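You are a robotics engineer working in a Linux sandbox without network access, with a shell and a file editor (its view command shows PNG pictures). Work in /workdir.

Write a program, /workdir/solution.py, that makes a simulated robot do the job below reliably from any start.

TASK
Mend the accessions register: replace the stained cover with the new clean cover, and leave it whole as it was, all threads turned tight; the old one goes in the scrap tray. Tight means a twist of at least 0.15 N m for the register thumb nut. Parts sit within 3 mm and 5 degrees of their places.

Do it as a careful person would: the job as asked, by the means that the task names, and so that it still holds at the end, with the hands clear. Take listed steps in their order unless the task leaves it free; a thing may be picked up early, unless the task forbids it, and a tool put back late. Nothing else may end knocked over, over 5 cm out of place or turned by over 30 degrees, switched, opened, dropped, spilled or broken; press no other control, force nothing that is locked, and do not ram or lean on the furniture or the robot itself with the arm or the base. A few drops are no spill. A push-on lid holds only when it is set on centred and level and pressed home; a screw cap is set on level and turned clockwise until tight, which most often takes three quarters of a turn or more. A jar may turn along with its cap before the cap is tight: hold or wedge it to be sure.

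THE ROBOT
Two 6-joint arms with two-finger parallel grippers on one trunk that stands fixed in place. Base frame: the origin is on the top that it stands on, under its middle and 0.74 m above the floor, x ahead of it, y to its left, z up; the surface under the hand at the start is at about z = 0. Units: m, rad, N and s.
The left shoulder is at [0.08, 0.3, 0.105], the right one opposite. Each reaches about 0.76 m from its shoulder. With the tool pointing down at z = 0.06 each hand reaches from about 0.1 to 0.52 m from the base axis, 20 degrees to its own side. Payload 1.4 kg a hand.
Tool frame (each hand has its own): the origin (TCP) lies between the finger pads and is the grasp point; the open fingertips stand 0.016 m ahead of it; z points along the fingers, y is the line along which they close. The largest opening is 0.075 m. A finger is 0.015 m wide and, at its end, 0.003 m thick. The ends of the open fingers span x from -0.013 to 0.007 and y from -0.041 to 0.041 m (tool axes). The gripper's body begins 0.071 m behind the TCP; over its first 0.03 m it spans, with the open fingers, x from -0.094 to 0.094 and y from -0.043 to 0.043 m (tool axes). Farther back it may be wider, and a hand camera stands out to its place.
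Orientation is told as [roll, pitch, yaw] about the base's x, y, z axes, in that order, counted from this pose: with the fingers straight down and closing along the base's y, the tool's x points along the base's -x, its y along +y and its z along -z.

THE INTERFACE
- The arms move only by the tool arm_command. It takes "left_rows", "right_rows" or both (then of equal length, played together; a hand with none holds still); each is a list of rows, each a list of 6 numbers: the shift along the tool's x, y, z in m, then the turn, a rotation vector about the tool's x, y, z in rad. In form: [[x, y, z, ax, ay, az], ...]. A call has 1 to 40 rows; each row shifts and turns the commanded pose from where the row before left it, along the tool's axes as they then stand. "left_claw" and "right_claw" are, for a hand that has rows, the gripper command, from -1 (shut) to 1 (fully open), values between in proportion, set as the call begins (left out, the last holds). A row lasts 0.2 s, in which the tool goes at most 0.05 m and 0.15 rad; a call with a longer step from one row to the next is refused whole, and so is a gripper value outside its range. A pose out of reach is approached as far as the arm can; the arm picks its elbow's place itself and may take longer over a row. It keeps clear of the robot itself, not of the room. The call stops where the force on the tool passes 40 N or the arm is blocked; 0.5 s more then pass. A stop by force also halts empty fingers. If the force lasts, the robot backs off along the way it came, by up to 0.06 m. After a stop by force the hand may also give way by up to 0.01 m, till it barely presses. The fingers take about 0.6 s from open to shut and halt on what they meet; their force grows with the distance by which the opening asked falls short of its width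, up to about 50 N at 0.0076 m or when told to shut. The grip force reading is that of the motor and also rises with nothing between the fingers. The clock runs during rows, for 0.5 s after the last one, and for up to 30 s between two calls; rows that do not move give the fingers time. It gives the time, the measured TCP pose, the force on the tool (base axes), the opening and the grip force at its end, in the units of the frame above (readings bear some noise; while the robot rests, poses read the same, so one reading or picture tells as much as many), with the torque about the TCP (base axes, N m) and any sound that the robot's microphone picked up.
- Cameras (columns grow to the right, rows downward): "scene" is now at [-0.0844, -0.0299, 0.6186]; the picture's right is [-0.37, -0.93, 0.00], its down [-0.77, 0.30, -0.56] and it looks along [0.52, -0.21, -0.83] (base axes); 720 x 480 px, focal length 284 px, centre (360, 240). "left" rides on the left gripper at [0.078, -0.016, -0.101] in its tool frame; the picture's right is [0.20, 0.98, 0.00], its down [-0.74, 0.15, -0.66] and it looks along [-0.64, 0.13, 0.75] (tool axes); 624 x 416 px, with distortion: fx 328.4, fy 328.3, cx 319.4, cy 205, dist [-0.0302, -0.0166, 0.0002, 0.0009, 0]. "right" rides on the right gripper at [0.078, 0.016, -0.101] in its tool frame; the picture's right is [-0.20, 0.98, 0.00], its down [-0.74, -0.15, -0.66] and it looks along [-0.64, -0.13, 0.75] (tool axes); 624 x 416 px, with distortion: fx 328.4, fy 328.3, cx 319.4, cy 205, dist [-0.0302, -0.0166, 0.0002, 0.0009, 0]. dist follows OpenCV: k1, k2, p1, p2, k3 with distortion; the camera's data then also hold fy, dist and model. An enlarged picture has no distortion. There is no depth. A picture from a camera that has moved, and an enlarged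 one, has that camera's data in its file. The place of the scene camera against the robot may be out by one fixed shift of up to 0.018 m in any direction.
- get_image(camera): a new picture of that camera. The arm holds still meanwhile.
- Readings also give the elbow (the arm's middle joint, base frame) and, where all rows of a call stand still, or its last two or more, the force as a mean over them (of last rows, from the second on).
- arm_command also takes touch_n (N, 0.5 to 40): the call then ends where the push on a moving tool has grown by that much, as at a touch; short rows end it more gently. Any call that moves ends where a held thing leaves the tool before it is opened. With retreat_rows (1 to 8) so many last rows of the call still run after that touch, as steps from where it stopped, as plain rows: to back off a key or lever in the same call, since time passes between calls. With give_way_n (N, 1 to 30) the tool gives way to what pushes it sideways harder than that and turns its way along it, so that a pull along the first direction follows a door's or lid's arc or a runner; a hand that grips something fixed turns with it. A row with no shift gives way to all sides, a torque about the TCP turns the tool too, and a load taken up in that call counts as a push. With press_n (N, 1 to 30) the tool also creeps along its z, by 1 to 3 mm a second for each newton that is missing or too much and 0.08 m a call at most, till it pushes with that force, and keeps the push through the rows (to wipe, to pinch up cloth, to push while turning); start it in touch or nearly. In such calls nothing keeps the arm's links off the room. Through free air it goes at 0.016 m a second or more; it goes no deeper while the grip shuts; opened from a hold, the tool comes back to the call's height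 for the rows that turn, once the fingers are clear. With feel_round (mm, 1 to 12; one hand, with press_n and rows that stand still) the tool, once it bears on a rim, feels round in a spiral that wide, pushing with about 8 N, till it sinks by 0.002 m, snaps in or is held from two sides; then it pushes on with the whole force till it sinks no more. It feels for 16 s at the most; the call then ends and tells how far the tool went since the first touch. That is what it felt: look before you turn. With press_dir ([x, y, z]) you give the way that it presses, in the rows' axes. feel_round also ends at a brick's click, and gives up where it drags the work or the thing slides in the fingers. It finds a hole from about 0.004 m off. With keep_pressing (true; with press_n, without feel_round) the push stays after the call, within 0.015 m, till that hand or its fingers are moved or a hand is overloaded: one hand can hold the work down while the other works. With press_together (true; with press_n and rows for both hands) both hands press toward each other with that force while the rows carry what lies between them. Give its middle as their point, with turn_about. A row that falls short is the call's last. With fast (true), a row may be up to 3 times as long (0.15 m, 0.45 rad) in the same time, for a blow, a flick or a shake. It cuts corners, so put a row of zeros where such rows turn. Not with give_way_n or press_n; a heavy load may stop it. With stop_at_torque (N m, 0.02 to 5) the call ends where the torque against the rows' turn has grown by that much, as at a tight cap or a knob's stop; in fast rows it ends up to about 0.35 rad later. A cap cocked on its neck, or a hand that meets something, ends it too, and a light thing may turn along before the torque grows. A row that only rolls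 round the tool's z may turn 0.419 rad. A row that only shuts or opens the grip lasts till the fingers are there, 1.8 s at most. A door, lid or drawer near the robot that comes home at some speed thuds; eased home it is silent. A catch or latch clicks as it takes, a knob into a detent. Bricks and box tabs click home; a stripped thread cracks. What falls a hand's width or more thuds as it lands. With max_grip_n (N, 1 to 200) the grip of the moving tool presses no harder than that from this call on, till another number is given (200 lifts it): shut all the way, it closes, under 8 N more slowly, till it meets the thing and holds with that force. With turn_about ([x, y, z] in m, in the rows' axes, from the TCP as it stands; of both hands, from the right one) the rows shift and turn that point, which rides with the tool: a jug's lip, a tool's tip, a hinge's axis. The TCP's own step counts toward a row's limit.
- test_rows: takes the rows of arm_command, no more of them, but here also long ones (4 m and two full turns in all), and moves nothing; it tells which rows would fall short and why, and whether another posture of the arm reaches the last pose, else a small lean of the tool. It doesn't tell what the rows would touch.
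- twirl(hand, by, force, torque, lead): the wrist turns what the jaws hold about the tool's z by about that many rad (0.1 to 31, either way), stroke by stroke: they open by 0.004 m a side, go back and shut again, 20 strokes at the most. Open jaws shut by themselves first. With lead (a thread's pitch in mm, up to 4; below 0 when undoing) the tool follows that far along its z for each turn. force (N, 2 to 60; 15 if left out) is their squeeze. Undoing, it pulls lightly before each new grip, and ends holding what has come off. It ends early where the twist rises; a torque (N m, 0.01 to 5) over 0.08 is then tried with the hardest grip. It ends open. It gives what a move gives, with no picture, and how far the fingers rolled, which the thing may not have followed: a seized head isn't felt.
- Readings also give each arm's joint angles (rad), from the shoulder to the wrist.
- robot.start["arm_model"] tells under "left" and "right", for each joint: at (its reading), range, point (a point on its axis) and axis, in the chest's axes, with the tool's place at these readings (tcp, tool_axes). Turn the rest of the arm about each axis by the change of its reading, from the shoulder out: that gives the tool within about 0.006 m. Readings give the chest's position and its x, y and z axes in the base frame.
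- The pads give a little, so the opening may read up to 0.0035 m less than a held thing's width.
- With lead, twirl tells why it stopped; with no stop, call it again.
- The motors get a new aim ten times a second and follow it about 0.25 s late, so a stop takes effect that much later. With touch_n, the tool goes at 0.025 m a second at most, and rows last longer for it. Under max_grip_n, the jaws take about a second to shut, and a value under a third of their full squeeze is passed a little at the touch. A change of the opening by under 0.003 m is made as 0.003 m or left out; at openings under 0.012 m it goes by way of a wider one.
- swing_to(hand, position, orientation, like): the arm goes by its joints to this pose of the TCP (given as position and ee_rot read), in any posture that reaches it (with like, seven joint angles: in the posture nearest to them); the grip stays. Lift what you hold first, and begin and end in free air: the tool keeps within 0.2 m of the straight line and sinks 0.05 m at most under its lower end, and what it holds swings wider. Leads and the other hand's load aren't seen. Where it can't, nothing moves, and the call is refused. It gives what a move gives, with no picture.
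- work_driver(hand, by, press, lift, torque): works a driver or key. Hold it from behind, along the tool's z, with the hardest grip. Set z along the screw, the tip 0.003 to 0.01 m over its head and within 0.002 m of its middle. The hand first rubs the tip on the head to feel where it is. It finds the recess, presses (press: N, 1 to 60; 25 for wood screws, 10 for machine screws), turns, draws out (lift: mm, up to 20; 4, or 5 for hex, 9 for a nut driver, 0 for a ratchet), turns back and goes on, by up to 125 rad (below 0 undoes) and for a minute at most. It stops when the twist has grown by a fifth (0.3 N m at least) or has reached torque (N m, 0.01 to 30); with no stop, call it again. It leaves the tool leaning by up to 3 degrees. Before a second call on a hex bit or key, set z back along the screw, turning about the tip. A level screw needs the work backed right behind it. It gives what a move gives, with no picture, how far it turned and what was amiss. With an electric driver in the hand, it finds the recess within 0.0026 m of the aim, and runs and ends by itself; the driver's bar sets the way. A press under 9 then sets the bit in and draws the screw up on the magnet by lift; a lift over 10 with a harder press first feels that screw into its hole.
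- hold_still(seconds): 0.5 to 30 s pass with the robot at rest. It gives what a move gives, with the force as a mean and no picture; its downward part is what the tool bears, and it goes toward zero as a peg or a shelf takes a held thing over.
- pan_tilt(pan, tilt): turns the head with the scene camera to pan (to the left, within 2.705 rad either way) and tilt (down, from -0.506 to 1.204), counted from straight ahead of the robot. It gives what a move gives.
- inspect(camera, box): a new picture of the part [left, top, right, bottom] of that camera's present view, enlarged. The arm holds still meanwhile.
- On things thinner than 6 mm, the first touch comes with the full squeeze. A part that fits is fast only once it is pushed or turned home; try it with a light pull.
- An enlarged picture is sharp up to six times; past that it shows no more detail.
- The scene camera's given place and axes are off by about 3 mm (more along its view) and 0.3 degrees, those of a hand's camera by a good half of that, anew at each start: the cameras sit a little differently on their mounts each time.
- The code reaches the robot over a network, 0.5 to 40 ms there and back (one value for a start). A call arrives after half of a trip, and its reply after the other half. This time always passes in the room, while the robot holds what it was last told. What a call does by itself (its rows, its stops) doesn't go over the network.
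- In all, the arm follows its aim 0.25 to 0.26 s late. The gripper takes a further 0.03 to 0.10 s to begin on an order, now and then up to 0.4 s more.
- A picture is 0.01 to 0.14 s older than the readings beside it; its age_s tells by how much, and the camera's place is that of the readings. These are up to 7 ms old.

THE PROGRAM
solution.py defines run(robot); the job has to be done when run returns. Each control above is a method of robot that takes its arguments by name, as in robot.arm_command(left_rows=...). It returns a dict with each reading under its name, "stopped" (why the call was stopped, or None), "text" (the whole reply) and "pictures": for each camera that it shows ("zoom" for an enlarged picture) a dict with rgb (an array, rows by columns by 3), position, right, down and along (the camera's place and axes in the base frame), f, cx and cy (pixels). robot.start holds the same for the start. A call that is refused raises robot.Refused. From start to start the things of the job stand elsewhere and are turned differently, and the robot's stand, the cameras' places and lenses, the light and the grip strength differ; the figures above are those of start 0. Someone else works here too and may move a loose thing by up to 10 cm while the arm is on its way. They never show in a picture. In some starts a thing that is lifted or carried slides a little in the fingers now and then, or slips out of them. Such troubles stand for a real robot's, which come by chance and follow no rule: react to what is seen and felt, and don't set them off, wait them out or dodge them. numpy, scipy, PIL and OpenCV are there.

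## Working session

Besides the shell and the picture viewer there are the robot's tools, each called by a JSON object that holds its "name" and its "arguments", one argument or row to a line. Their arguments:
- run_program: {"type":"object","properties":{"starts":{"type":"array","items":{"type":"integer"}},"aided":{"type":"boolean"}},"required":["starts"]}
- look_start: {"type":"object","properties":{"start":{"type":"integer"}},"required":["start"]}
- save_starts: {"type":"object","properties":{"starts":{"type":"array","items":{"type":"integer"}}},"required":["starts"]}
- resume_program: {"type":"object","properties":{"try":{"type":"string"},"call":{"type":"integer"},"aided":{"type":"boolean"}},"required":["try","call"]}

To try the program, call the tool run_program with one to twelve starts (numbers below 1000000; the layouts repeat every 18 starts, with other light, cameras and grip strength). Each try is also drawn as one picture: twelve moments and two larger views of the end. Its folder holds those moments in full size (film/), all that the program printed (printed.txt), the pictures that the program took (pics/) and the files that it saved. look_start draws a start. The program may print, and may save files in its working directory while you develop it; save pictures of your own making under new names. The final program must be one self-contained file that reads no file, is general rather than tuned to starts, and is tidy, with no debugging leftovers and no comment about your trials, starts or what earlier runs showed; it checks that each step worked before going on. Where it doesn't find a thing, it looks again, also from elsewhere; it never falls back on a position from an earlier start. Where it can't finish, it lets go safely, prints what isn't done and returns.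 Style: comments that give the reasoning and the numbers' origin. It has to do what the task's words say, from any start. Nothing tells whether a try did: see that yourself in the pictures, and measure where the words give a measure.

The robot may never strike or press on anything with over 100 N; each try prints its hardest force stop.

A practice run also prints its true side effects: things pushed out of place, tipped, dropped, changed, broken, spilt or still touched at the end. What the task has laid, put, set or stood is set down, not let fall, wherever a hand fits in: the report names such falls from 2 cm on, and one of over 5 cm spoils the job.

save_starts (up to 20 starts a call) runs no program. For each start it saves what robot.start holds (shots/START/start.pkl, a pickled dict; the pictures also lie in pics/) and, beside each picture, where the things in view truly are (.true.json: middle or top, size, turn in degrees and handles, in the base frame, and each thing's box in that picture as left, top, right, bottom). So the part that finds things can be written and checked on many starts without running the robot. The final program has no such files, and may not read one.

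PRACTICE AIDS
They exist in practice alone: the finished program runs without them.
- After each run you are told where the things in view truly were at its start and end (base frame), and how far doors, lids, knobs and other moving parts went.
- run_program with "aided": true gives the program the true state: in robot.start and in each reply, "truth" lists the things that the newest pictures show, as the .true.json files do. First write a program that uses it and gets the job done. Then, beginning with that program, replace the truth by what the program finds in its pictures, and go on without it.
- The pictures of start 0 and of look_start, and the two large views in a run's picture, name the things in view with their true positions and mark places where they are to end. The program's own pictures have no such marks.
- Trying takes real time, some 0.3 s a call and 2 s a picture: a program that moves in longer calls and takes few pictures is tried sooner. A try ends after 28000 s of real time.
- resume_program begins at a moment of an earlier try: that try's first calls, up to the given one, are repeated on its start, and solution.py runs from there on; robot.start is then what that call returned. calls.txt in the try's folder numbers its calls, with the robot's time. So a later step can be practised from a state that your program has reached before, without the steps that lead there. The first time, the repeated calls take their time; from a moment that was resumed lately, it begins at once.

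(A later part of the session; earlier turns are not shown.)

View /workdir/runs/040_start13/film.png

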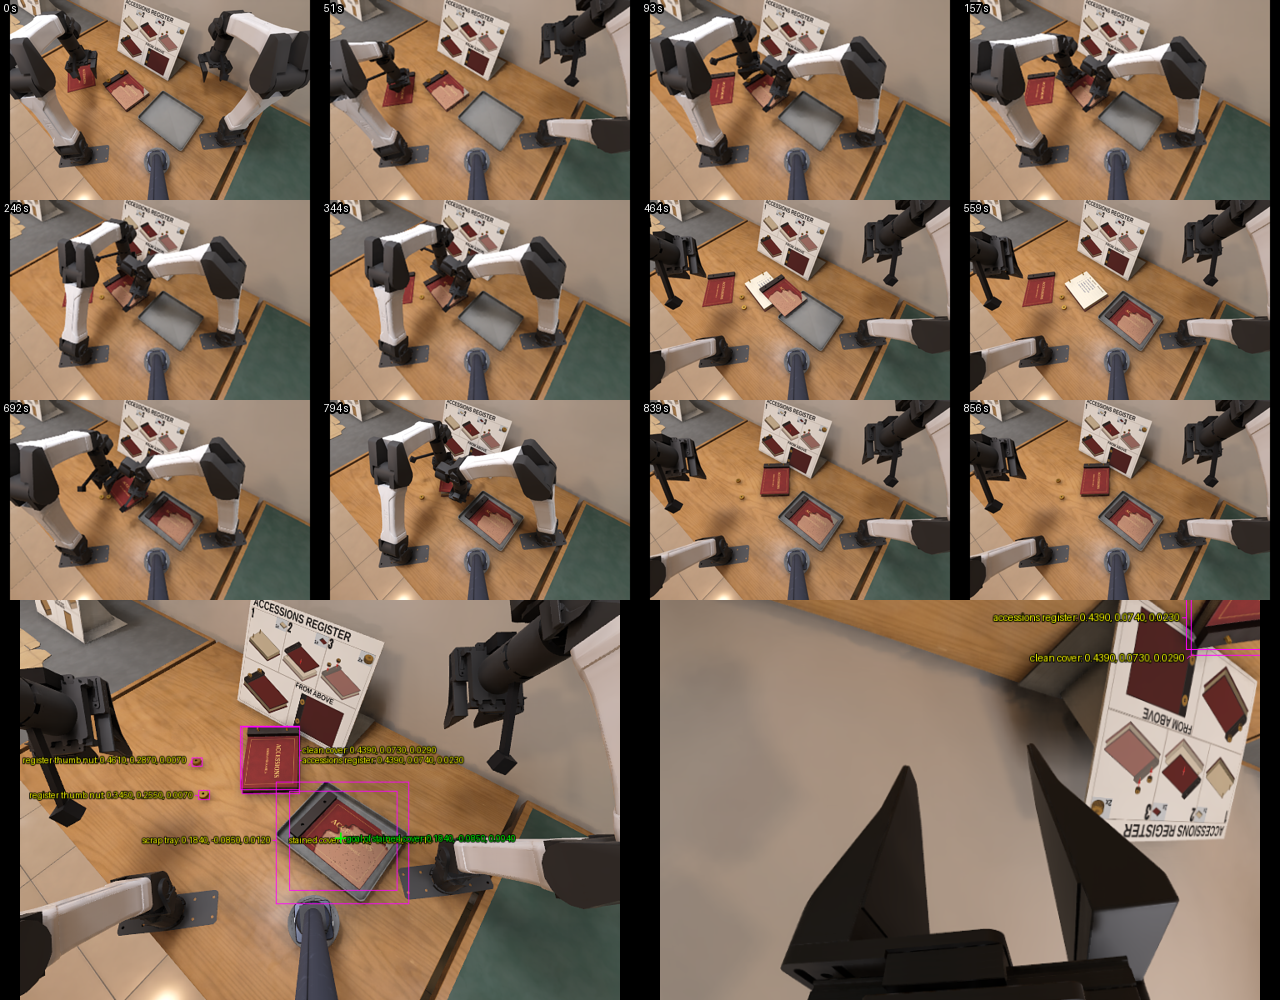

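```bash
cd /workdir && ls && wc -l src/*.py && cat dev/mk.sh && cat src/p1*.py
```

```text
dev
mont.py
pics
runs
shots
solution.py
src
start0
tmp
   134 src/p1_head.py
   271 src/p2_fit.py
   190 src/p3_scene.py
   388 src/p4_arm.py
   386 src/p5_bench.py
   738 src/p6_job.py
  2107 total
cd /workdir; cat src/p*.py dev/rec.py dev/$1 > solution.py
"""Mend the accessions register: swap its stained cover for the clean one.

One hand holds the register down while the other unscrews the two thumb nuts and parks them
on the table. The stained cover is lifted off its posts and laid in the scrap tray, the clean
one is lowered onto the posts, and the nuts are screwed on again and turned tight.

The motors' readings are degrees off the truth, so each arm calibrates itself from its own
pictures of the covers, which are flat, level and of known size. The scene camera finds
things roughly; a hand's camera measures them again just before the hand takes hold.
"""
import itertools

import cv2
import numpy as np
from numpy.linalg import inv, norm
from scipy.linalg import block_diag
from scipy.ndimage import binary_closing, binary_fill_holes, binary_opening, distance_transform_edt, gaussian_filter1d
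from scipy.spatial.distance import cdist
from scipy.spatial.transform import Rotation

# Sizes of the parts, measured in enlarged pictures. A cover's frame has its origin in the
# middle of its underside; x runs from the black binding bar toward the free end.
HALF_LENGTH, HALF_WIDTH, BOARD = 0.105, 0.075, 0.003
BAR_X, BAR_HALF, BAR_TOP = -0.091, 0.014, 0.014
HOLE_Y, HOLE_RADIUS = 0.0423, 0.00365
GOLD_X, GOLD_Y = (-0.06485, 0.09375), 0.0639      # the printed gold frame
PAGE_X, PAGE_Y = (-0.1042, 0.1018), 0.0718        # the pages, in the frame of a cover bound on them
PAGES_TOP, POST_TOP = 0.022, 0.0453               # above the table
POST_RADIUS, TIP_RADIUS = 0.00283, 0.002
POST_CONE = 0.003                                 # a nut sinks this far before its thread bites
NUT_RADIUS, NUT_HEIGHT, NUT_HUB = 0.0122, 0.013, 0.0028
NUT_FACE, BORE_RADIUS = 0.0117, 0.00325
NUT_MIDDLE = (NUT_HUB + NUT_HEIGHT) / 2           # of the knurl
PITCH, THREAD_TURNS = 0.001, 6.0
TRAY_HALF, TRAY_FLOOR, TRAY_RIM = (0.125, 0.100), 0.004, 0.024
COVER_SIZE = HALF_LENGTH, HALF_WIDTH
RIM = np.array([(x, y, 0) for x in np.linspace(-1, 1, 5) for y in np.linspace(-1, 1, 4) if max(abs(x), abs(y)) == 1])
COVER_RIM = RIM * (*COVER_SIZE, 0)
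POSTS = np.array([(BAR_X, -HOLE_Y, BAR_TOP), (BAR_X, HOLE_Y, BAR_TOP)])
FINGERTIP = 0.016                                 # ahead of the TCP
FULL_OPENING = 0.075
# A finger's outline as its camera sees it, fitted to many pictures: tool x, distance from the pad's face, tool z.
FINGER_OUTLINE = np.array([(-46.7, 1.7, -33), (-15.8, -0.3, 2), (-3.6, -0.3, 15.4), (7, -0.1, 14.8),
                           (6.9, 2.5, 13), (7.1, 6.9, -12.2), (7.2, 22.7, -50)]) / 1000


class Trouble(Exception):
    """A step did not work out."""


# ---------------------------------------------------------------------------------- geometry

UP = np.array([0.0, 0.0, 1.0])
FINGERS_DOWN = np.diag([-1.0, 1.0, -1.0])


def spin(vector):
    return Rotation.from_rotvec(vector).as_matrix()


def unspin(matrix):
    return Rotation.from_matrix(matrix).as_rotvec()


def pose(position=(0, 0, 0), rotation=np.eye(3)):
    result = np.eye(4)
    result[:3, :3], result[:3, 3] = rotation, position
    return result


def level(position, yaw):
    return pose(position, spin(yaw * UP))


def pointing_down(position, yaw):
    return pose(position, spin(yaw * UP) @ FINGERS_DOWN)


def raised(frame, height):
    return pose(height * UP) @ frame


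def place(frame, points):
    return np.asarray(points, float) @ frame[:3, :3].T + frame[:3, 3]


def place_in_each(frames, points):
    return points @ frames[:, :3, :3].swapaxes(1, 2) + frames[:, None, :3, 3]


def heading(frame):
    return np.arctan2(frame[1, 0], frame[0, 0])


def bearing(vector):
    return np.arctan2(vector[1], vector[0])


def tilt_of(frame):
    return np.arccos(min(abs(frame[2, 2]), 1))


def tool_yaw(frame):
    return np.arctan2(-frame[..., 0, 1], frame[..., 1, 1])


def wrap(angle):
    return (angle + np.pi) % (2 * np.pi) - np.pi


def gap(start, end):
    """Shift and turn from one pose to another, in the axes that both are given in."""
    return np.r_[end[:3, 3] - start[:3, 3], unspin(end[:3, :3] @ start[:3, :3].T)]


def nudged(frame, twist):
    return pose(frame[:3, 3] + twist[:3], spin(twist[3:]) @ frame[:3, :3])


def eased(count):
    """Shares of a path for that many rows, gentler at both ends so the soft arm doesn't swing."""
    share = np.arange(1, count + 1) / count
    return share - 0.6 * np.sin(2 * np.pi * share) / (2 * np.pi)


def box_corners(x_span, y_span, z_span):
    return np.array(list(itertools.product(x_span, y_span, z_span)), float)


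def ring(centre, radius, count=16):
    angle = np.arange(count) * 2 * np.pi / count
    return np.asarray(centre) + radius * np.c_[np.cos(angle), np.sin(angle), 0 * angle]
```

```bash
cd /workdir && cat src/p5*.py
```

```text
# ------------------------------------------------------------------- looking round and moving

# Folded up within 0.24 m of its base. Any tighter, the wrist is so near the first axis that the arm drifts round it.
REST = np.array([0, -0.4, 1.55, 1.45, np.pi / 2, 0])
POLE = np.array([(0, 0, 0.02), (-0.02, 0, 0.1), (-0.04, 0, 0.18)])          # the head's, as balls
POLE_RADIUS = 0.075      # the robot stops by itself when a hand comes this near to them
LIKENESS = 0.44          # a thing that is half hidden scores 0.5; nothing else in view scores over 0.42
ARM_GAP = 0.014          # the robot stops by itself when the arms' balls come this near
SPACE = 0.03             # kept round a moving arm, which strays by up to 0.015 m from its path


class Bench:
    """The robot at its table: what is known of the things, and how to get about among them."""

    def __init__(self, robot):
        self.robot = robot
        self.arms = [Arm(robot, side) for side in ('left', 'right')]
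        self.arms[0].other, self.arms[1].other = self.arms[::-1]
        self.room = Room()
        self.register = Thing('register', register_edges, COVER_SIZE)
        self.old = Thing('stained cover', cover_edges, COVER_SIZE)
        self.new = Thing('clean cover', cover_edges, COVER_SIZE)
        self.tray = Thing('scrap tray', None, TRAY_HALF)
        self.nuts = [Thing('thumb nut', nut_edges, (NUT_RADIUS, NUT_RADIUS)) for _ in POSTS]
        self.top = self.old                   # the cover that is on the posts, if any
        self.turns_out = [0.0, 0.0]           # how far each nut is from its seat; None when it is off
        self.head = View(robot.start['pictures']['scene'])
        self.eye_error = None                 # how much higher the scene camera is than it says

    # ---- the scene camera

    def scene(self, around=None, span=0.36):
        """A picture from the head, or an enlarged one of that span about a point."""
        if around is None:
            view = self.head = View(self.robot.get_image(camera='scene')['pictures']['scene'])
        else:
            point = place(inv(self.head.pose), around)
            box = self.head.box(point, int(span * self.head.focal[0] / point[2]))
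            view = View(self.robot.inspect(camera='scene', box=box)['pictures']['zoom'])
        view.pose[2, 3] += self.eye_error or 0
        for arm in self.arms:
            centres, radii = arm.body()
            view.hide_balls(centres[0], radii + 0.006)
            if arm.load:
                view.hide(place(inv(view.pose) @ arm.load_pose, arm.load.corners(0.005)))
        return view

    def fit_in_scene(self, edges, guess, tilt_doubt):
        """The pose near a guess that an enlarged picture confirms, or None."""
        # A cover that may be tilted may also lie higher than it seems.
        doubt = np.diag(np.array([0.008, 0.008, 0.012 + 0.05 * tilt_doubt, tilt_doubt, tilt_doubt, 0.06]) ** 2)
        fit = fit_in_base(self.scene(guess[:3, 3]), edges, guess, doubt, tries=16)
        return fit.pose if fit.convincing else None

    def spot_register(self):
        overhead = Overhead(self.head, PAGES_TOP + 0.004)
        guess, score = overhead.find_cover(self.top is self.old) if self.top else overhead.find_pages()
        if not self.top and np.cos(heading(guess) - heading(self.register.pose)) < 0:
            guess = guess @ level(0 * UP, np.pi)          # the bare pages look alike from both ends
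        found = self.fit_in_scene(self.register.edges, raised(guess, PAGES_TOP), 0.005) if score > LIKENESS else None
        if found is None:
            return not self.top and self.spot_cover_on_pages()
        if self.eye_error is None:
            # The register's size in the picture tells its distance, and so the camera's true height.
            self.eye_error = PAGES_TOP - found[2, 3]
            self.head.pose[2, 3] += self.eye_error
        self.register.lies(level((*found[:2, 3], PAGES_TOP), heading(found)), 0.005)
        return True

    def spot_cover_on_pages(self):
        """A loose cover may hide the register. If it lies flat and square on it, it is on the posts."""
        for cover in (self.new, self.old):
            if self.spot_cover(cover) and cover.pose[2, 3] > 0.008 and self.register.distance(cover.pose[:3, 3]) < 0.06:
                if (abs(gap(self.register.pose, cover.pose)) < [0.008, 0.008, 0.004, 0.03, 0.03, 0.05]).all():
                    self.bind(cover)
                return True
        return False

    def cover_guesses(self, stained):
        """Poses with their score and the doubt of their tilt: flat on the table or the pages, or as after a slip."""
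        for height in (0, PAGES_TOP):
            guess, score = Overhead(self.head, height + 0.005).find_cover(stained)
            yield raised(guess, height), score, 0.03
        if self.room.table.any():
            yield *Overhead(self.head, PAGES_TOP).find_fallen_cover(stained, self.room.tall), 0.15

    def spot_cover(self, cover):
        for guess, score, tilt_doubt in self.cover_guesses(cover is self.old):
            found = self.fit_in_scene(cover_edges, guess, tilt_doubt) if score > LIKENESS else None
            if found is None:
                continue
            if found[2, 3] < 0.003 and tilt_of(found) < 0.04:
                cover.lies(level((*found[:2, 3], 0), heading(found)), 0.005)
            else:
                cover.lies(found, 0.005, tilt=0.03)
            return True
        return False

    def spot_tray(self):
        """In full view it scores over 0.8, and other things up to 0.52. A poor view can only show that it has moved."""
        found, score = Overhead(self.head, TRAY_RIM * 0.6).find_tray()
        moved = self.tray.pose is not None and 0.015 < norm(found[:2, 3] - self.tray.pose[:2, 3]) < 0.13
        if score > (0.4 if moved else 0.65):
            self.tray.lies(found, 0.004)
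        return score > 0.65

    def nut_place(self, post):
        return self.nuts[post].pose[:3, 3] if self.turns_out[post] is None else place(self.register.pose, POSTS[post])

    def spot_nut(self, post):
        """Check on a nut. If it is gone from its place, take the nearest one that isn't the other."""
        nut, feet = self.nuts[post], np.array([self.nut_place(post), self.nut_place(1 - post)])
        own, other = self.head.along_sight(feet + NUT_MIDDLE * UP, NUT_MIDDLE)
        overhead = Overhead(self.head, NUT_MIDDLE)
        if not overhead.seen[cells(own)]:
            return False
        found = np.insert(overhead.find_nuts(), 2, NUT_MIDDLE, axis=1)
        # The scene camera's place is out by up to 0.016 m.
        found = found[(norm(found - other, axis=1) > 0.016) & (self.room.tall[cells(found)] == 0)]
        distances = norm(found - own, axis=1)
        if not (distances < 0.3).any():
            return False
        if distances.min() > 0.016 or self.turns_out[post] is None and not nut.witness:
            self.turns_out[post] = None
            nut.lies(level(self.resting_place(found[distances.argmin()]), 0), 0.005)
        return True

    def surfaces(self):
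        """The tops of the things and of the table, highest first, each as a frame with half its length and width."""
        register = self.register.pose
        tops = [(raised(register @ pose(post * [1, 1, 0]), POST_TOP - POST_CONE - PAGES_TOP), 0.006, 0.006)
                for post in POSTS]
        for cover in (self.old, self.new):
            frame = register if cover is self.top else cover.pose
            tops += [(frame @ pose((BAR_X, 0, BAR_TOP)), BAR_HALF, HALF_WIDTH), (raised(frame, BOARD), *COVER_SIZE)]
        tops += [(register, *COVER_SIZE), (raised(self.tray.pose, TRAY_FLOOR), *TRAY_HALF), (pose(), 9, 9)]
        return sorted(tops, key=lambda top: -top[0][2, 3])

    def resting_place(self, sighted):
        """The foot of a nut whose middle shows at that point: on the highest surface in the line of sight."""
        for frame, *size in self.surfaces():
            foot = self.head.along_sight(sighted, frame[2, 3] + NUT_MIDDLE) - NUT_MIDDLE * UP
            if outside(place(inv(frame), foot), *size) < 0:
                return foot

    def spot(self, thing):
        if thing in self.nuts:
            return self.spot_nut(self.nuts.index(thing))
        if thing is self.top:
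            thing.lies(self.register.pose, 0.005)
            return True
        if thing is self.register:
            return self.spot_register()
        return self.spot_tray() if thing is self.tray else self.spot_cover(thing)

    def survey(self, things):
        """Find these things; for what is hidden, turn the head and the folded arms to either side."""
        pan, tilt = self.robot.start['head pan, tilt']
        for side in (0, 1, -1):
            for arm in self.arms:
                self.rest(arm, 0.6 * side)
            self.robot.pan_tilt(pan=pan + 0.3 * side, tilt=tilt)
            self.scene()
            # Covers and nuts are sought in relation to the register, so they wait for it.
            if self.register in things and not self.spot(self.register):
                continue
            things = [thing for thing in things if thing is not self.register and not self.spot(thing)]
            if not things:
                return
        # A nut may be under a cover that has slipped. It is sought again when it is needed.
        if things[0] not in self.nuts:
            raise Trouble(f'the {things[0].name} cannot be found')

    def bind(self, cover):
        """Note which cover is on the posts, or None."""
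        self.top, self.register.edges = cover, register_edges if cover else page_edges

    # ---- routes

    def clearance(self, arm, angles, loads=None):
        """For each posture, how much room the arm has, and its load at those poses."""
        centres, radii = arm.body(angles)
        others, other_radii = arm.other.body()
        fixed, fixed_radii = np.vstack([others[0], POLE]), np.r_[other_radii + ARM_GAP, [POLE_RADIUS] * len(POLE)]

        def between(points, balls, ball_radii):
            distances = cdist(points.reshape(-1, 3), balls) - ball_radii
            return distances.min(1).reshape(points.shape[:2])

        room = (np.minimum(self.room.clearance(centres), between(centres, fixed, fixed_radii)) - radii).min(1)
        room = np.minimum(room, arm.own_room(angles) + 0.005)
        if loads is not None:
            own_base = arm.base + np.outer((0.03, 0.09), UP)
            rim = place_in_each(loads, arm.load.rim)
            free = np.minimum(between(rim, fixed, fixed_radii), between(rim, own_base, 0.055))
            room = np.minimum(room, np.minimum(free, self.room.clearance(rim)).min(1))
        return room

    def cramped(self, arm, angles):
        """A cost for each posture with less room than is wanted; a prohibitive one where there is none."""
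        room = self.clearance(arm, angles)
        return 25 * np.maximum(SPACE - room, 0) + 10 * (room < 0.005)

    @staticmethod
    def routes(arm, start, end):
        """Ways between two postures: the plain one first, then bent ones, or with the roll early or late."""
        travel = abs(end - start) / [0.09, 0.08, 0.09, 0.12, 0.12, 0.14]      # rad in a row
        share = eased(int(1.5 * travel.max()) + 4)[:, None]
        bump = np.sin(np.pi * share) ** 0.6
        middle = (start + end) / 2
        tool = arm.tool_at(middle)[0]
        outward = spin(bearing(tool[:3, 3] - arm.base) * UP)[:, 0]
        for out, up in ((0, 0), (0, 0.04), (-0.06, 0.02), (0.05, 0), (-0.12, 0.04)):
            via, reached = arm.solve_leaning([pose(out * outward + up * UP) @ tool], 0.6)
            if out == up == 0:
                via, reached = middle, True
            for timing in (share, 1 - (1 - share) ** 2, share ** 2) if reached else ():
                path = start + share * (end - start) + bump * (via - middle)
                path[:, WRIST_ROLL] = (start + timing * (end - start))[:, WRIST_ROLL]
                yield path

    @staticmethod
    def roomiest(options):
        """Of pairs of a path and the room along it, the first that is nowhere tighter than it must be."""
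        best, most = None, -np.inf
        for path, room in options:
            if room.min() > min(SPACE, room[0] - 0.004, room[-1] - 0.004):
                return path
            if room.min() > most:
                best, most = path, room.min()
        if most < -0.015:
            raise Trouble('the way is blocked')
        return best

    def swing(self, arm, end):
        """Take an empty hand to a posture, above the low things and clear of the tall ones."""
        def options():
            for path in self.routes(arm, arm.angles, end):
                above = arm.tool_at(path)[:, 2, 3] - FINGERTIP - POST_TOP
                yield path, np.minimum(self.clearance(arm, path), above)

        if not arm.follow(self.roomiest(options())):
            raise Trouble(f'the {arm.side} arm was stopped on its way')

    def travel(self, arm, goal):
        angles, reached = arm.solve_leaning([goal], 0.7)
        if not reached[0]:
            raise Trouble(f'the {arm.side} hand cannot reach')
        self.swing(arm, angles[0])

    def rise(self, arm):
        """Straight up, till the fingertips are well over the nuts."""
        missing = POST_TOP + FINGERTIP + 0.025 - arm.tool[2, 3]
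        if missing < 0.005:
            return
        try:
            arm.line(raised(arm.tool, missing), step=0.015, lean=0.5)
        except Trouble:
            # At full reach or at a joint's stop there is no straight way, but the shoulder can always lift.
            turn = (np.arange(6) == SHOULDER) * missing / norm((arm.tool[:3, 3] - arm.base)[:2])
            arm.follow(arm.angles - eased(6)[:, None] * turn)

    def rest(self, arm, turn=0.0):
        goal = REST + [turn * np.sign(arm.chain.axes[0, 2]), 0, 0, 0, 0, 0]
        if abs(arm.angles - goal).max() > 0.1:
            self.rise(arm)
            self.swing(arm, goal)

    # ---- taking hold

    def view_of(self, arm, thing, frame):
        """A picture from the hand. A nut is small, so it takes an enlarged one."""
        view = arm.picture(frame[:3, 3] + NUT_HEIGHT * UP if thing in self.nuts else None)
        if arm.load and arm.load is not thing:
            view.hide(place(arm.held, arm.load.corners(0.001)))
        return view

    def look(self, arm, thing, tries=1):
        """Measure a thing; if it isn't just where it was, seek it 0.01 m or so round about."""
        view = self.view_of(arm, thing, thing.pose)
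        if not arm.measure(thing, view, tries):
            thing.lies(thing.pose, 0.007, tilt=thing.doubt[3])
            if not arm.measure(thing, view, 30):
                raise Trouble(f'the {thing.name} is not where it was')

    def approach(self, arm, thing, grip, opening):
        """Bring the open hand to a grip that is given in the thing's frame, measuring on the way."""
        self.rise(arm)
        arm.jaws(opening)
        self.travel(arm, raised(thing.pose @ grip, max(0.05, 0.085 - (thing.pose @ grip)[2, 3])))
        self.look(arm, thing, tries=20)
        arm.line(raised(thing.pose @ grip, 0.018), lean=0.4)
        self.look(arm, thing, tries=3)
        arm.settle(thing.pose @ grip)
        if norm(gap(arm.tool, thing.pose @ grip)[:3]) > 0.008:
            raise Trouble(f'the {arm.side} hand cannot get down to the {thing.name}')

    def take(self, arm, thing, width, force):
        """Shut the jaws on a thing, and note how it sits in them while its height is still known."""
        arm.jaws(0, force)
        # The pads give by up to 0.0035 m.
        if not width - 0.0045 < arm.width < width + 0.003:
            raise Trouble(f'the jaws missed the {thing.name}')
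        thing.lies(thing.pose, 0.002, tilt=0 if thing in self.nuts else 0.01)
        self.look(arm, thing, tries=8)
        arm.load, arm.held = thing, inv(arm.camera()) @ thing.pose

    def check_load(self, arm):
        """Make sure that the load is still there, and measure it anew: it may have slid."""
        thing, down = arm.load, arm.camera()[2, :3]
        view = self.view_of(arm, thing, arm.load_pose)
        doubts = [np.diag(np.repeat([0.003 if thing in self.nuts else 0.006, 0.05], 3) ** 2)]
        if thing in self.nuts:
            # A nut's size tells its distance only roughly, so it is first taken to have slid straight down.
            doubts.insert(0, block_diag(0.003 ** 2 * np.outer(down, down) + 0.0002 ** 2 * np.eye(3), 1e-5 * np.eye(3)))
        fits = [Fit(view, thing.edges, arm.held, doubt, tries=10) for doubt in doubts]
        fit = fits[0] if fits[0].convincing and 1.25 * fits[0].matched > fits[-1].matched else fits[-1]
        if not fit.convincing or arm.width < 0.018:
            raise Trouble(f'the {thing.name} has slipped')
        arm.held = fit.pose

    def carrying_height(self, load, poses):
        """Only just clear of what is beneath, so that a load that slips comes to no harm.

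        The arm sways by 5 mm, and a cover's free end by twice as much.
        """
        posts = (place(self.register.pose, POSTS)[:, :2] - poses[:, None, :2, 3]) @ poses[:, :2, :2]
        rims = place_in_each(poses, load.rim)
        beside = np.minimum(self.register.distance(rims), self.tray.distance(rims)).min(1)
        beneath = np.maximum(np.interp(outside(posts, *load.half_size).min(1), (0.035, 0.09), (POST_TOP, NUT_HEIGHT)),
                             np.interp(beside, (0.02, 0.06), (TRAY_RIM, NUT_HEIGHT)))
        return beneath + (0.014 if load in self.nuts else 0.023)

    def lift(self, arm):
        """Straight up to the carrying height; a load that has lain tilted is levelled on the way."""
        here = arm.load_pose
        height = self.carrying_height(arm.load, here[None])[0]
        arm.line(level((*here[:2, 3], height), heading(here)) @ arm.grip, step=0.005, lean=0.3)

    def carry(self, arm, goal):
        self.move_load(arm, goal)
        self.check_load(arm)

    def move_load(self, arm, goal):
        """Take the load, level and low, to above a pose."""
        lean = 0.3 if arm.load in self.nuts else 0.08

        def above(poses):
            heights = self.carrying_height(arm.load, poses)
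            return np.array([level((*frame[:2, 3], z), heading(frame)) for frame, z in zip(poses, heights)])

        def options():
            for path in self.routes(arm, arm.angles, end[0]):
                poses = above(arm.tool_at(path) @ inv(arm.grip))
                path, reached = arm.solve_leaning(poses @ arm.grip, lean)
                if reached.mean() > 0.9 and reached[-1]:
                    yield path[reached], self.clearance(arm, path[reached], poses[reached])

        end, reached = arm.solve_leaning(above(goal[None]) @ arm.grip, lean)
        if not reached[0]:
            raise Trouble(f'the {arm.side} hand cannot reach')
        if not arm.follow(self.roomiest(options())):
            raise Trouble(f'the {arm.load.name} has slipped or was stopped on its way')

    def put_down(self, arm, goal, opening):
        """Lower the load to a pose, and 3 mm on so that it surely rests; let go only if it lies flat there."""
        arm.line(raised(goal, 0.004) @ arm.grip, step=0.01, touching=True)
        arm.line(raised(goal, -0.003) @ arm.grip, step=0.004, touching=True)
        self.check_load(arm)
        # At full reach the arm's errors alone seem to lift a cover's corner by up to 0.01 m.
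        thing = arm.load
        rise = place(arm.load_pose, thing.rim)[:, 2].max() - goal[2, 3]
        if rise > (0.008 if thing in self.nuts else 0.014):
            raise Trouble(f'something is under the {thing.name}')
        self.let_go(arm, opening)
        thing.lies(level((*thing.pose[:2, 3], goal[2, 3]), heading(thing.pose)), 0.003)

    def let_go(self, arm, opening):
        """A hand that still pushed would drop onto the table as it opens."""
        thing, arm.load = arm.load, None
        thing.lies(arm.load_pose, 0.002, tilt=0.02)
        arm.relax()
        arm.jaws(opening)
        self.rise(arm)
```

```bash
cd /workdir && sed -n 1,380p src/p6*.py
```

```text
# ------------------------------------------------------------------------------------- the job

ATTEMPTS = 8             # at each step
OPENING = 0.052          # about a nut or the bar: 12 mm of play to either side
TIGHT = 0.38             # N m as read: up to 0.12 of it is the wrist's friction; the pads slip near 0.55
SEAT_STIFFNESS = 0.26    # N m more for each rad that a nut is turned past its seat
PEEP = 0.05              # a cover held this far along the pages lets the camera see a post behind it
BETWEEN_HOLES = np.array([BAR_X, 0, 0])
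# The tool about a nut: tips just over the knurl's foot, nut in the pads' middle.
NUT_GRIP = pointing_down((NUT_HUB + 0.001 + FINGERTIP) * UP, 0) @ pose((0.002, 0, 0))
MOST_LEAN = 0.68         # of the hand about a nut on the table: its body then clears the table by 9 mm
# The open hand's foremost points in the tool's frame: its fingertips, and the front of its body with the jaws' slides.
FINGERTIPS = box_corners((-0.013, -0.003, 0.007), (-OPENING / 2 - 0.003, OPENING / 2 + 0.003), (FINGERTIP,))
OPEN_HAND = np.vstack([FINGERTIPS, box_corners((-0.094, 0.094), np.linspace(-0.07, 0.07, 7), (-0.071,)),
                       *[(FINGER_OUTLINE + (0, OPENING / 2, 0)) * (1, side, 1) for side in (-1, 1)]])
# A post's cone catches a hole from 1.2 mm off, so tries 1.7 mm apart leave no gaps.
SEARCH = np.vstack([np.zeros((1, 3)), ring(0 * UP, 0.0017, 6)[[0, 3, 1, 4, 2, 5]], np.zeros((1, 3)),
                    ring(0 * UP, 0.0032, 12)])


def leaning_grip(lean):
    """The grip about a nut, turned about the line between the pads."""
    return pose(NUT_MIDDLE * UP, spin((0, lean, 0))) @ pose(-NUT_MIDDLE * UP) @ NUT_GRIP


def bar_grips():
    """Ways to take a cover across its bar, tips 2 mm over the board, each with a cost.

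    Tilting the hand along the bar, or taking it off its middle, lengthens the reach.
    """
    for yaw, tilt, along in itertools.product((np.pi / 2, -np.pi / 2), (0, 0.15, -0.15, 0.3, -0.3, 0.45, -0.45),
                                              (0, 0.018, -0.018, 0.032, -0.032)):
        if tilt * along * yaw >= 0:
            tips = pointing_down((BAR_X, along, BOARD + 0.002), yaw) @ pose(rotation=spin((0, tilt, 0)))
            yield tips @ pose((0.002, 0, -FINGERTIP)), abs(tilt) + 15 * abs(along)


class Job(Bench):

    def __init__(self, robot):
        super().__init__(robot)
        self.worker = self.holder = None      # the arm that turns the nuts, and the other one
        self.holding = False
        self.missed = []                      # tool poses at which taking a cover has failed

    def find_things(self):
        self.survey([self.register, self.old, self.new, self.tray])
        self.room.add(Overhead(self.head, 0), [self.register, self.new, self.tray])
        # The nuts go to the arm that is nearer to the bar, or that the bar faces.
        bar = place(self.register.pose, POSTS.mean(0))
        self.worker = min(self.arms, key=lambda arm: norm(bar - arm.base) + self.register.pose[1, 0] * arm.base[1])
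        self.holder = self.worker.other

    def posts_near_first(self):
        return np.argsort(norm(place(self.register.pose, POSTS) - self.worker.base, axis=1))

    # ---- holding the register

    def hold_pose(self):
        """Shut fingertips on the cover's free end, leaning just enough to leave the other hand its room."""
        arm, register = self.holder, self.register.pose
        sweep, radii = self.worker.body(np.vstack([self.arc(post, np.linspace(0, 1, 9)) for post in (0, 1)]))
        sweep, radii = sweep.reshape(-1, 3), np.tile(radii, len(sweep)) + ARM_GAP
        turns = np.arange(12) * np.pi / 6
        goals, costs = [], []
        for y, lean, toward, yaw in itertools.product((0, 0.055, -0.055), (0.2, 0.4, 0.6, 0.8), turns, turns):
            axes = spin(lean * spin(toward * UP)[0]) @ spin(yaw * UP) @ FINGERS_DOWN
            goals.append(pose((0.085, y, BOARD), axes) @ pose((0.002, 0, -FINGERTIP)))
            costs.append(0.03 * lean + 0.1 * abs(y))
        goals, costs = np.array(goals), np.array(costs)
        angles, reached = arm.solve(register @ goals, margin=0.2)
        reached &= arm.solve(raised(register, 0.03) @ goals)[1]
        if not reached.any():
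            raise Trouble('the second hand cannot reach the register')
        goals, costs, angles = goals[reached], costs[reached], angles[reached]
        centres, own = arm.body(angles)
        apart = (cdist(centres.reshape(-1, 3), sweep) - radii).min(1).reshape(len(goals), -1) - own
        above = centres[:, -10:-4, 2] - own[-10:-4] - POST_TOP + SPACE        # wrist, body and camera
        room = np.min([apart.min(1), above.min(1), self.clearance(arm, angles)], axis=0)
        return goals[np.argmax(np.minimum(room, SPACE) - costs - 0.002 * abs(angles[:, WRIST_ROLL]))]

    def hold(self):
        """Press the register down with 12 N. It is so light that the turning hand would drag it."""
        arm, register = self.holder, self.register
        if self.holding and arm.reading('wrist_force')[2] > 7:
            return
        self.release()
        self.rest(self.worker)
        grip = self.hold_pose()
        arm.jaws(FULL_OPENING)
        spot = place(register.pose, (0.06, 0, 0.09))
        self.travel(arm, pointing_down(spot, bearing(spot - arm.base)))
        register.lies(register.pose, 0.005)
        self.look(arm, register, tries=20)
        arm.jaws(0, 20)
        self.travel(arm, raised(register.pose @ grip, 0.04))
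        arm.settle(raised(register.pose @ grip, 0.012), within=0.003)
        self.holding = True
        arm.line(raised(register.pose @ grip, -0.005), step=0.005, touching=True)
        # Each joint's spring is wound by the torque that the push needs.
        wind = arm.chain.jacobian(arm.angles, place(arm.read_pose, FINGERTIP * UP)).T @ (-12 * UP) / STIFFNESS
        goal = arm.angles + wind + np.clip(wind, -FRICTION, FRICTION)
        arm.send(arm.aim + eased(4)[:, None] * (goal - arm.aim))

    def release(self):
        if self.holding:
            self.holding = False
            self.holder.relax()
            self.rise(self.holder)

    # ---- turning nuts

    def nut_foot(self, post):
        """The middle of a nut's underside on its post.

        A seated nut is reckoned 2 mm too high: tips within 2.5 mm of the bar can catch on it.
        """
        turns = THREAD_TURNS if self.turns_out[post] is None else self.turns_out[post]
        return place(self.register.pose, POSTS[post] + PITCH * np.clip(turns, 2, THREAD_TURNS) * UP)

    def arc_poses(self, post, shares):
        """Grips about a nut, from the wrist's clockwise end (share 0) to its other end (share 1)."""
        arm, foot = self.worker, self.nut_foot(post)
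        grip = arm.grip if arm.load else NUT_GRIP
        yaws = bearing(foot - arm.base) + np.linspace(-2.2, 2.2, 111)
        angles, reached = arm.solve_leaning([level(foot, yaw) @ grip for yaw in yaws], 0.3)
        yaws = yaws[reached & (abs(angles[:, WRIST_ROLL]) < arm.chain.high[WRIST_ROLL] - 0.07)]
        if len(yaws) < 60 or np.diff(yaws).max() > 0.05:
            raise Trouble('a thumb nut is out of reach')
        return np.array([level(foot, yaw) @ grip for yaw in yaws[0] + np.asarray(shares) * np.ptp(yaws)])

    def arc(self, post, shares, lift=0.0):
        poses = self.arc_poses(post, shares)
        poses[:, 2, 3] += lift
        angles, reached = self.worker.solve_leaning(poses, 0.4)
        return angles[reached]

    def share_now(self, post):
        ends = tool_yaw(self.arc_poses(post, (0, 0.5, 1)))
        return 0.5 + wrap(tool_yaw(self.worker.tool) - ends[1]) / ((ends[2] - ends[0]) % (2 * np.pi))

    def viewing_grip(self, post):
        """The grip, in the register's frame, at which the hand is upright and its camera faces the cover."""
        shares = np.linspace(0.2, 0.8, 13)
        poses = self.arc_poses(post, shares)
        upright = self.worker.solve(raised(poses, 0.012), margin=0.08)[1]
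        grips = inv(self.register.pose) @ poses
        facing = grips[:, :2, 0] @ POSTS[post, :2] / norm(POSTS[post, :2])
        return grips[np.argmax(3 * upright + facing - 2 * abs(shares - 0.5))]

    def reach_nut(self, post):
        self.hold()
        self.register.lies(self.register.pose, 0.003)
        self.approach(self.worker, self.register, self.viewing_grip(post), OPENING)

    def swing_round(self, post, share, lift, **options):
        """Take the hand along its arc to that share; a second time if the first is cut short."""
        for _ in range(2):
            start = self.share_now(post)
            steps = eased(int((14 if options.get('fast') else 36) * abs(share - start)) + 2)
            if self.worker.follow(self.arc(post, start + steps * (share - start), lift(steps)), **options):
                return
        if abs(self.share_now(post) - share) > 0.05:
            raise Trouble('the hand was stopped as it turned')

    def wind_back(self, post, share):
        """Open the jaws and swing them round the nut, 5 mm higher on the way so as not to catch the bar."""
        arm, goal = self.worker, self.arc_poses(post, [share])[0]
        self.swing_round(post, share, lambda steps: np.minimum(0.02 * np.sin(np.pi * steps), 0.005),
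                         opening=OPENING, wait=1, fast=True)
        # A free swing ends within 6 mm of its goal.
        if norm(gap(arm.tool, goal)[:3]) > 0.012:
            raise Trouble('a finger has caught on the register')
        # The register creeps a little with each stroke. Not every view shows enough of it.
        arm.measure(self.register, arm.picture())
        arm.settle(self.arc_poses(post, [share])[0], within=0.003)

    def grip_nut(self, force):
        """The pads give a little. Jaws that are too low read the bar's width, which is 3.6 mm more."""
        self.worker.jaws(0, force)
        if not -0.004 < self.worker.width - 2 * NUT_RADIUS < 0.0018:
            raise Trouble('the jaws missed a thumb nut')

    def stroke(self, post, share, fast=False):
        """Turn the gripped nut till the wrist is at that share of its arc."""
        arm = self.worker
        before = tool_yaw(arm.tool) - bearing(self.nut_foot(post) - arm.base)
        self.swing_round(post, share, lambda steps: 0, touching=True, fast=fast)
        after = tool_yaw(arm.tool) - bearing(self.nut_foot(post) - arm.base)
        self.turns_out[post] += (wrap(after) - wrap(before)) / (2 * np.pi)

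    def comes_off(self):
        """Pull the gripped nut up by 12 mm. The register may come along, so the camera tells if it stays behind."""
        arm, register = self.worker, self.register
        start, lying = arm.tool, register.pose
        arm.line(raised(start, 0.012), step=0.004, lean=0.3, touching=True)
        if arm.width < 0.018:
            raise Trouble('a thumb nut has slipped')
        register.lies(lying, 0.002, tilt=0.04)
        seen = arm.measure(register, self.view_of(arm, register, lying), tries=10)
        risen = (inv(register.pose) @ arm.tool - inv(lying) @ start)[2, 3]
        register.lies(lying, 0.002)
        # Unseen, the arm's own yielding must tell: the register's weight holds it back by 5 mm or more.
        if risen > (0.004 if seen else 0.008):
            return True
        arm.line(start, step=0.004, lean=0.3, touching=True)
        return False

    def unscrew(self, post):
        """Ends with the free nut in the jaws."""
        arm = self.worker
        while self.turns_out[post] < 3 * THREAD_TURNS:
            self.wind_back(post, 0)
            self.grip_nut(30)
            self.stroke(post, 1, fast=True)
            if self.turns_out[post] > THREAD_TURNS and self.comes_off():
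                self.turns_out[post] = None
                arm.load, arm.held = self.nuts[post], inv(NUT_GRIP @ arm.mount)
                self.lift(arm)
                # Turned back here, where that is known to clear the other arm.
                height = arm.load_pose[2, 3] - self.nut_foot(post)[2]
                self.swing_round(post, 0.5, lambda steps: height)
                self.check_load(arm)
                return
        raise Trouble('a thumb nut does not come off')

    @property
    def twist(self):
        """How hard the nut resists a clockwise turn."""
        return self.worker.reading('moment')[2]

    def tighten(self, post):
        """Turn the gripped nut on in small steps till it is tight, with a new grip where the arc ends."""
        step = 0.08
        self.grip_nut(50)
        while self.turns_out[post] > -THREAD_TURNS:
            # The whole arc is about 4 rad.
            if self.share_now(post) < step / 4:
                self.wind_back(post, 1)
                self.grip_nut(50)
                step = 0.08
            self.stroke(post, self.share_now(post) - step / 4)
            if self.twist > TIGHT:
                return
            step = np.clip((TIGHT - self.twist) / SEAT_STIFFNESS, 0.1, 0.8)
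        raise Trouble('a thumb nut does not get tight')

    def screw_down(self, post):
        """Run a nut down in quick strokes till it resists or the next one could reach its seat; then tighten it."""
        while self.turns_out[post] > 0.8 and self.twist < 0.2:
            self.wind_back(post, 1)
            self.grip_nut(30)
            self.stroke(post, 0, fast=True)
        self.tighten(post)
        if self.turns_out[post] > THREAD_TURNS / 2:
            self.unscrew(post)
            raise Trouble('a thumb nut was tight before it was down')
        self.turns_out[post] = 0.0

    def leave_nut(self):
        self.worker.jaws(OPENING)
        self.rise(self.worker)

    # ---- moving nuts

    def loose_nuts(self):
        return [nut for nut, turns in zip(self.nuts, self.turns_out) if turns is None and nut is not self.worker.load]

    def crowding(self, nut, tools):
        """How short of 12 mm of room the open hand is at these poses; each low thing that it touches counts 1."""
        points = place_in_each(tools, OPEN_HAND)
        other = self.nut_place(1 - self.nuts.index(nut))
        rooms = [np.maximum(abs(self.tray.distance(points)) - 0.003, points[..., 2] - TRAY_RIM)]
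        for frame, *size in self.surfaces() + [(pose(other + NUT_HEIGHT * UP), *nut.half_size)]:
            local = place(inv(frame), points)
            rooms.append(np.maximum(outside(local, *size), local[..., 2]))
        return (np.maximum(1 - np.min(rooms, axis=2) / 0.012, 0) ** 2).sum(0)

    def parking_place(self, lean=0.0):
        """The nearest bit of table with room for the hand at that lean, by preference one that is seen to be bare."""
        arm, overhead = self.worker, Overhead(self.scene(), 0)
        taken = binary_opening(overhead.seen & ~overhead.wood) | ~self.room.table
        free = np.min([thing.distance(GRID) for thing in (self.register, self.new, self.tray, *self.loose_nuts())]
                      + [CELL * distance_transform_edt(~taken) + 0.01], axis=0)
        radius = norm(GRID - arm.base[:2], axis=2)
        # The wrist can lean far outward and to the sides, but not inward.
        turns = np.linspace(-1.6, 1.6, 5) if abs(lean) > 0.15 else [0]
        spots = GRID[(free > 0.045) & (radius > 0.19) & (radius < 0.4) & (norm(GRID, axis=2) > 0.17)][::5 * len(turns)]
        if not len(spots):
            raise Trouble('there is no room to put a nut down')
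        frames = np.array([level((*spot, 0), bearing(spot - arm.base[:2]) + turn) for spot in spots for turn in turns])
        spots, tools = frames[:, :3, 3], frames @ leaning_grip(lean)
        angles, reached = arm.solve(tools)
        reached &= arm.solve(raised(frames, 0.03) @ NUT_GRIP)[1]
        unseen = distance_transform_edt(overhead.seen)[cells(spots)] * CELL < 0.02
        room = np.minimum(self.clearance(arm, angles), 1.5 * SPACE)
        costs = norm(spots - arm.tool[:3, 3], axis=1) + 0.1 * unseen - 10 * room + self.crowding(arm.load, tools)
        return frames[np.argmin(costs + 10 * (room < 0.005) + 100 * ~reached)]

    def park_nut(self):
        arm, nut, goal = self.worker, self.worker.load, self.parking_place()
        self.carry(arm, goal)
        self.put_down(arm, goal, OPENING)
        self.look(arm, nut, tries=20)

    def nut_grip(self, nut, leans):
        """A tool pose across a nut's knurl, tips on what it lies on: as near its axis as the leans and room allow."""
        arm, foot = self.worker, place(nut.pose, NUT_MIDDLE * UP) - NUT_MIDDLE * UP
        turns, leans = np.reshape(np.meshgrid(np.linspace(-2, 2, 41), leans), (2, -1))
        tools = np.array([level(foot, bearing(foot - arm.base) + turn) @ leaning_grip(lean)
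                          for turn, lean in zip(turns, leans)])
        floor = place(nut.pose, nut.corners(0))[:, 2].min()
        tools[:, 2, 3] += floor - place_in_each(tools, FINGERTIPS)[..., 2].min(1)
        angles, reached = arm.solve_leaning(tools, 0.3)
        if not reached.any():
            raise Trouble('a thumb nut is out of reach')
        tools = arm.tool_at(angles)
        _, across, along = (nut.pose[:3, 2] @ tools[:, :3, :3]).T
        costs = np.arccos(np.clip(-along, -1, 1)) + 3 * abs(across) + 0.1 * abs(turns) + self.cramped(arm, angles)
        return tools[np.argmin(costs + self.crowding(nut, raised(tools, 0.003)) + 100 * ~reached)]

    def pick_nut(self, nut):
        arm, grip = self.worker, self.nut_grip(nut, leans=[0])
        nut.lies(level(nut.pose[:3, 3], tool_yaw(grip)), 0.003)
        self.approach(arm, nut, NUT_GRIP, OPENING)
        self.take(arm, nut, 2 * NUT_RADIUS, 50)
        self.lift(arm)

    def examine(self, nut):
        """Look at a nut from two sides to see how it lies."""
        arm, middle, views = self.worker, place(nut.pose, NUT_MIDDLE * UP), []
        turns = np.linspace(-2, 2, 11)
        tools = [pointing_down((*middle[:2], 0.085), bearing(middle - arm.base) + turn) for turn in turns]
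        angles, reached = arm.solve_leaning(tools, 0.7)
        costs = 0.1 * turns ** 2 + self.cramped(arm, angles) + 100 * ~reached
        pair = np.argmin(costs[:-4] + costs[4:]) + np.array([0, 4])
        if not reached[pair].all():
            raise Trouble('a thumb nut is out of reach')
        arm.jaws(FULL_OPENING)
        for posture in angles[pair]:
            self.swing(arm, posture)
            views.append(arm.picture(middle))
            views[-1].pose = arm.camera()
        found = fit_fallen_nut(views, middle)
        if found is None:
            raise Trouble('a thumb nut cannot be made out')
        nut.lies(found, 0.002, tilt=0.02)

    def turn_over(self, nut):
        """Take a nut with the hand leaning one way, and put it on the table with the hand leaning the other way."""
        arm, grip = self.worker, self.nut_grip(nut, leans=np.linspace(-MOST_LEAN, MOST_LEAN, 9))
        self.travel(arm, raised(grip, 0.07))
        arm.line(raised(grip, 0.025), opening=OPENING)
        arm.settle(raised(grip, 0.01))
        # Its height is known only to 4 mm, so the fingertips feel for what it lies on.
        arm.line(raised(grip, -0.004), step=0.004, touching=True)
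        self.grip_nut(50)
        in_hand = inv(arm.tool) @ nut.pose
        sideways, _, upward = (NUT_GRIP @ in_hand)[:3, 2]
        lean = -np.clip(np.arctan2(sideways, upward), -MOST_LEAN, MOST_LEAN)
        # On its way it is treated as if it stood upright in the jaws.
        arm.load, arm.held = nut, inv(NUT_GRIP @ arm.mount)
        self.lift(arm)
        goal = self.parking_place(lean)
        self.move_load(arm, goal)
        tool = goal @ leaning_grip(lean)
        lowest = place(tool, np.vstack([FINGERTIPS, place(in_hand, nut.corners(0))]))[:, 2].min()
        arm.line(raised(tool, 0.012 - lowest))
        arm.line(raised(tool, -0.003 - lowest), step=0.004, touching=True)
        self.let_go(arm, OPENING)

    def stand_up(self, nut):
        """Get a nut that has fallen to stand on its hub on the bare table.

        One regrip turns it by up to 78 degrees: from its face to its side, or from there to its hub.
        """
        for _ in range(5):
            self.examine(nut)
            foot = nut.pose[:3, 3]
            room = min(thing.distance(foot) for thing in (self.register, self.old, self.new, self.tray))
```

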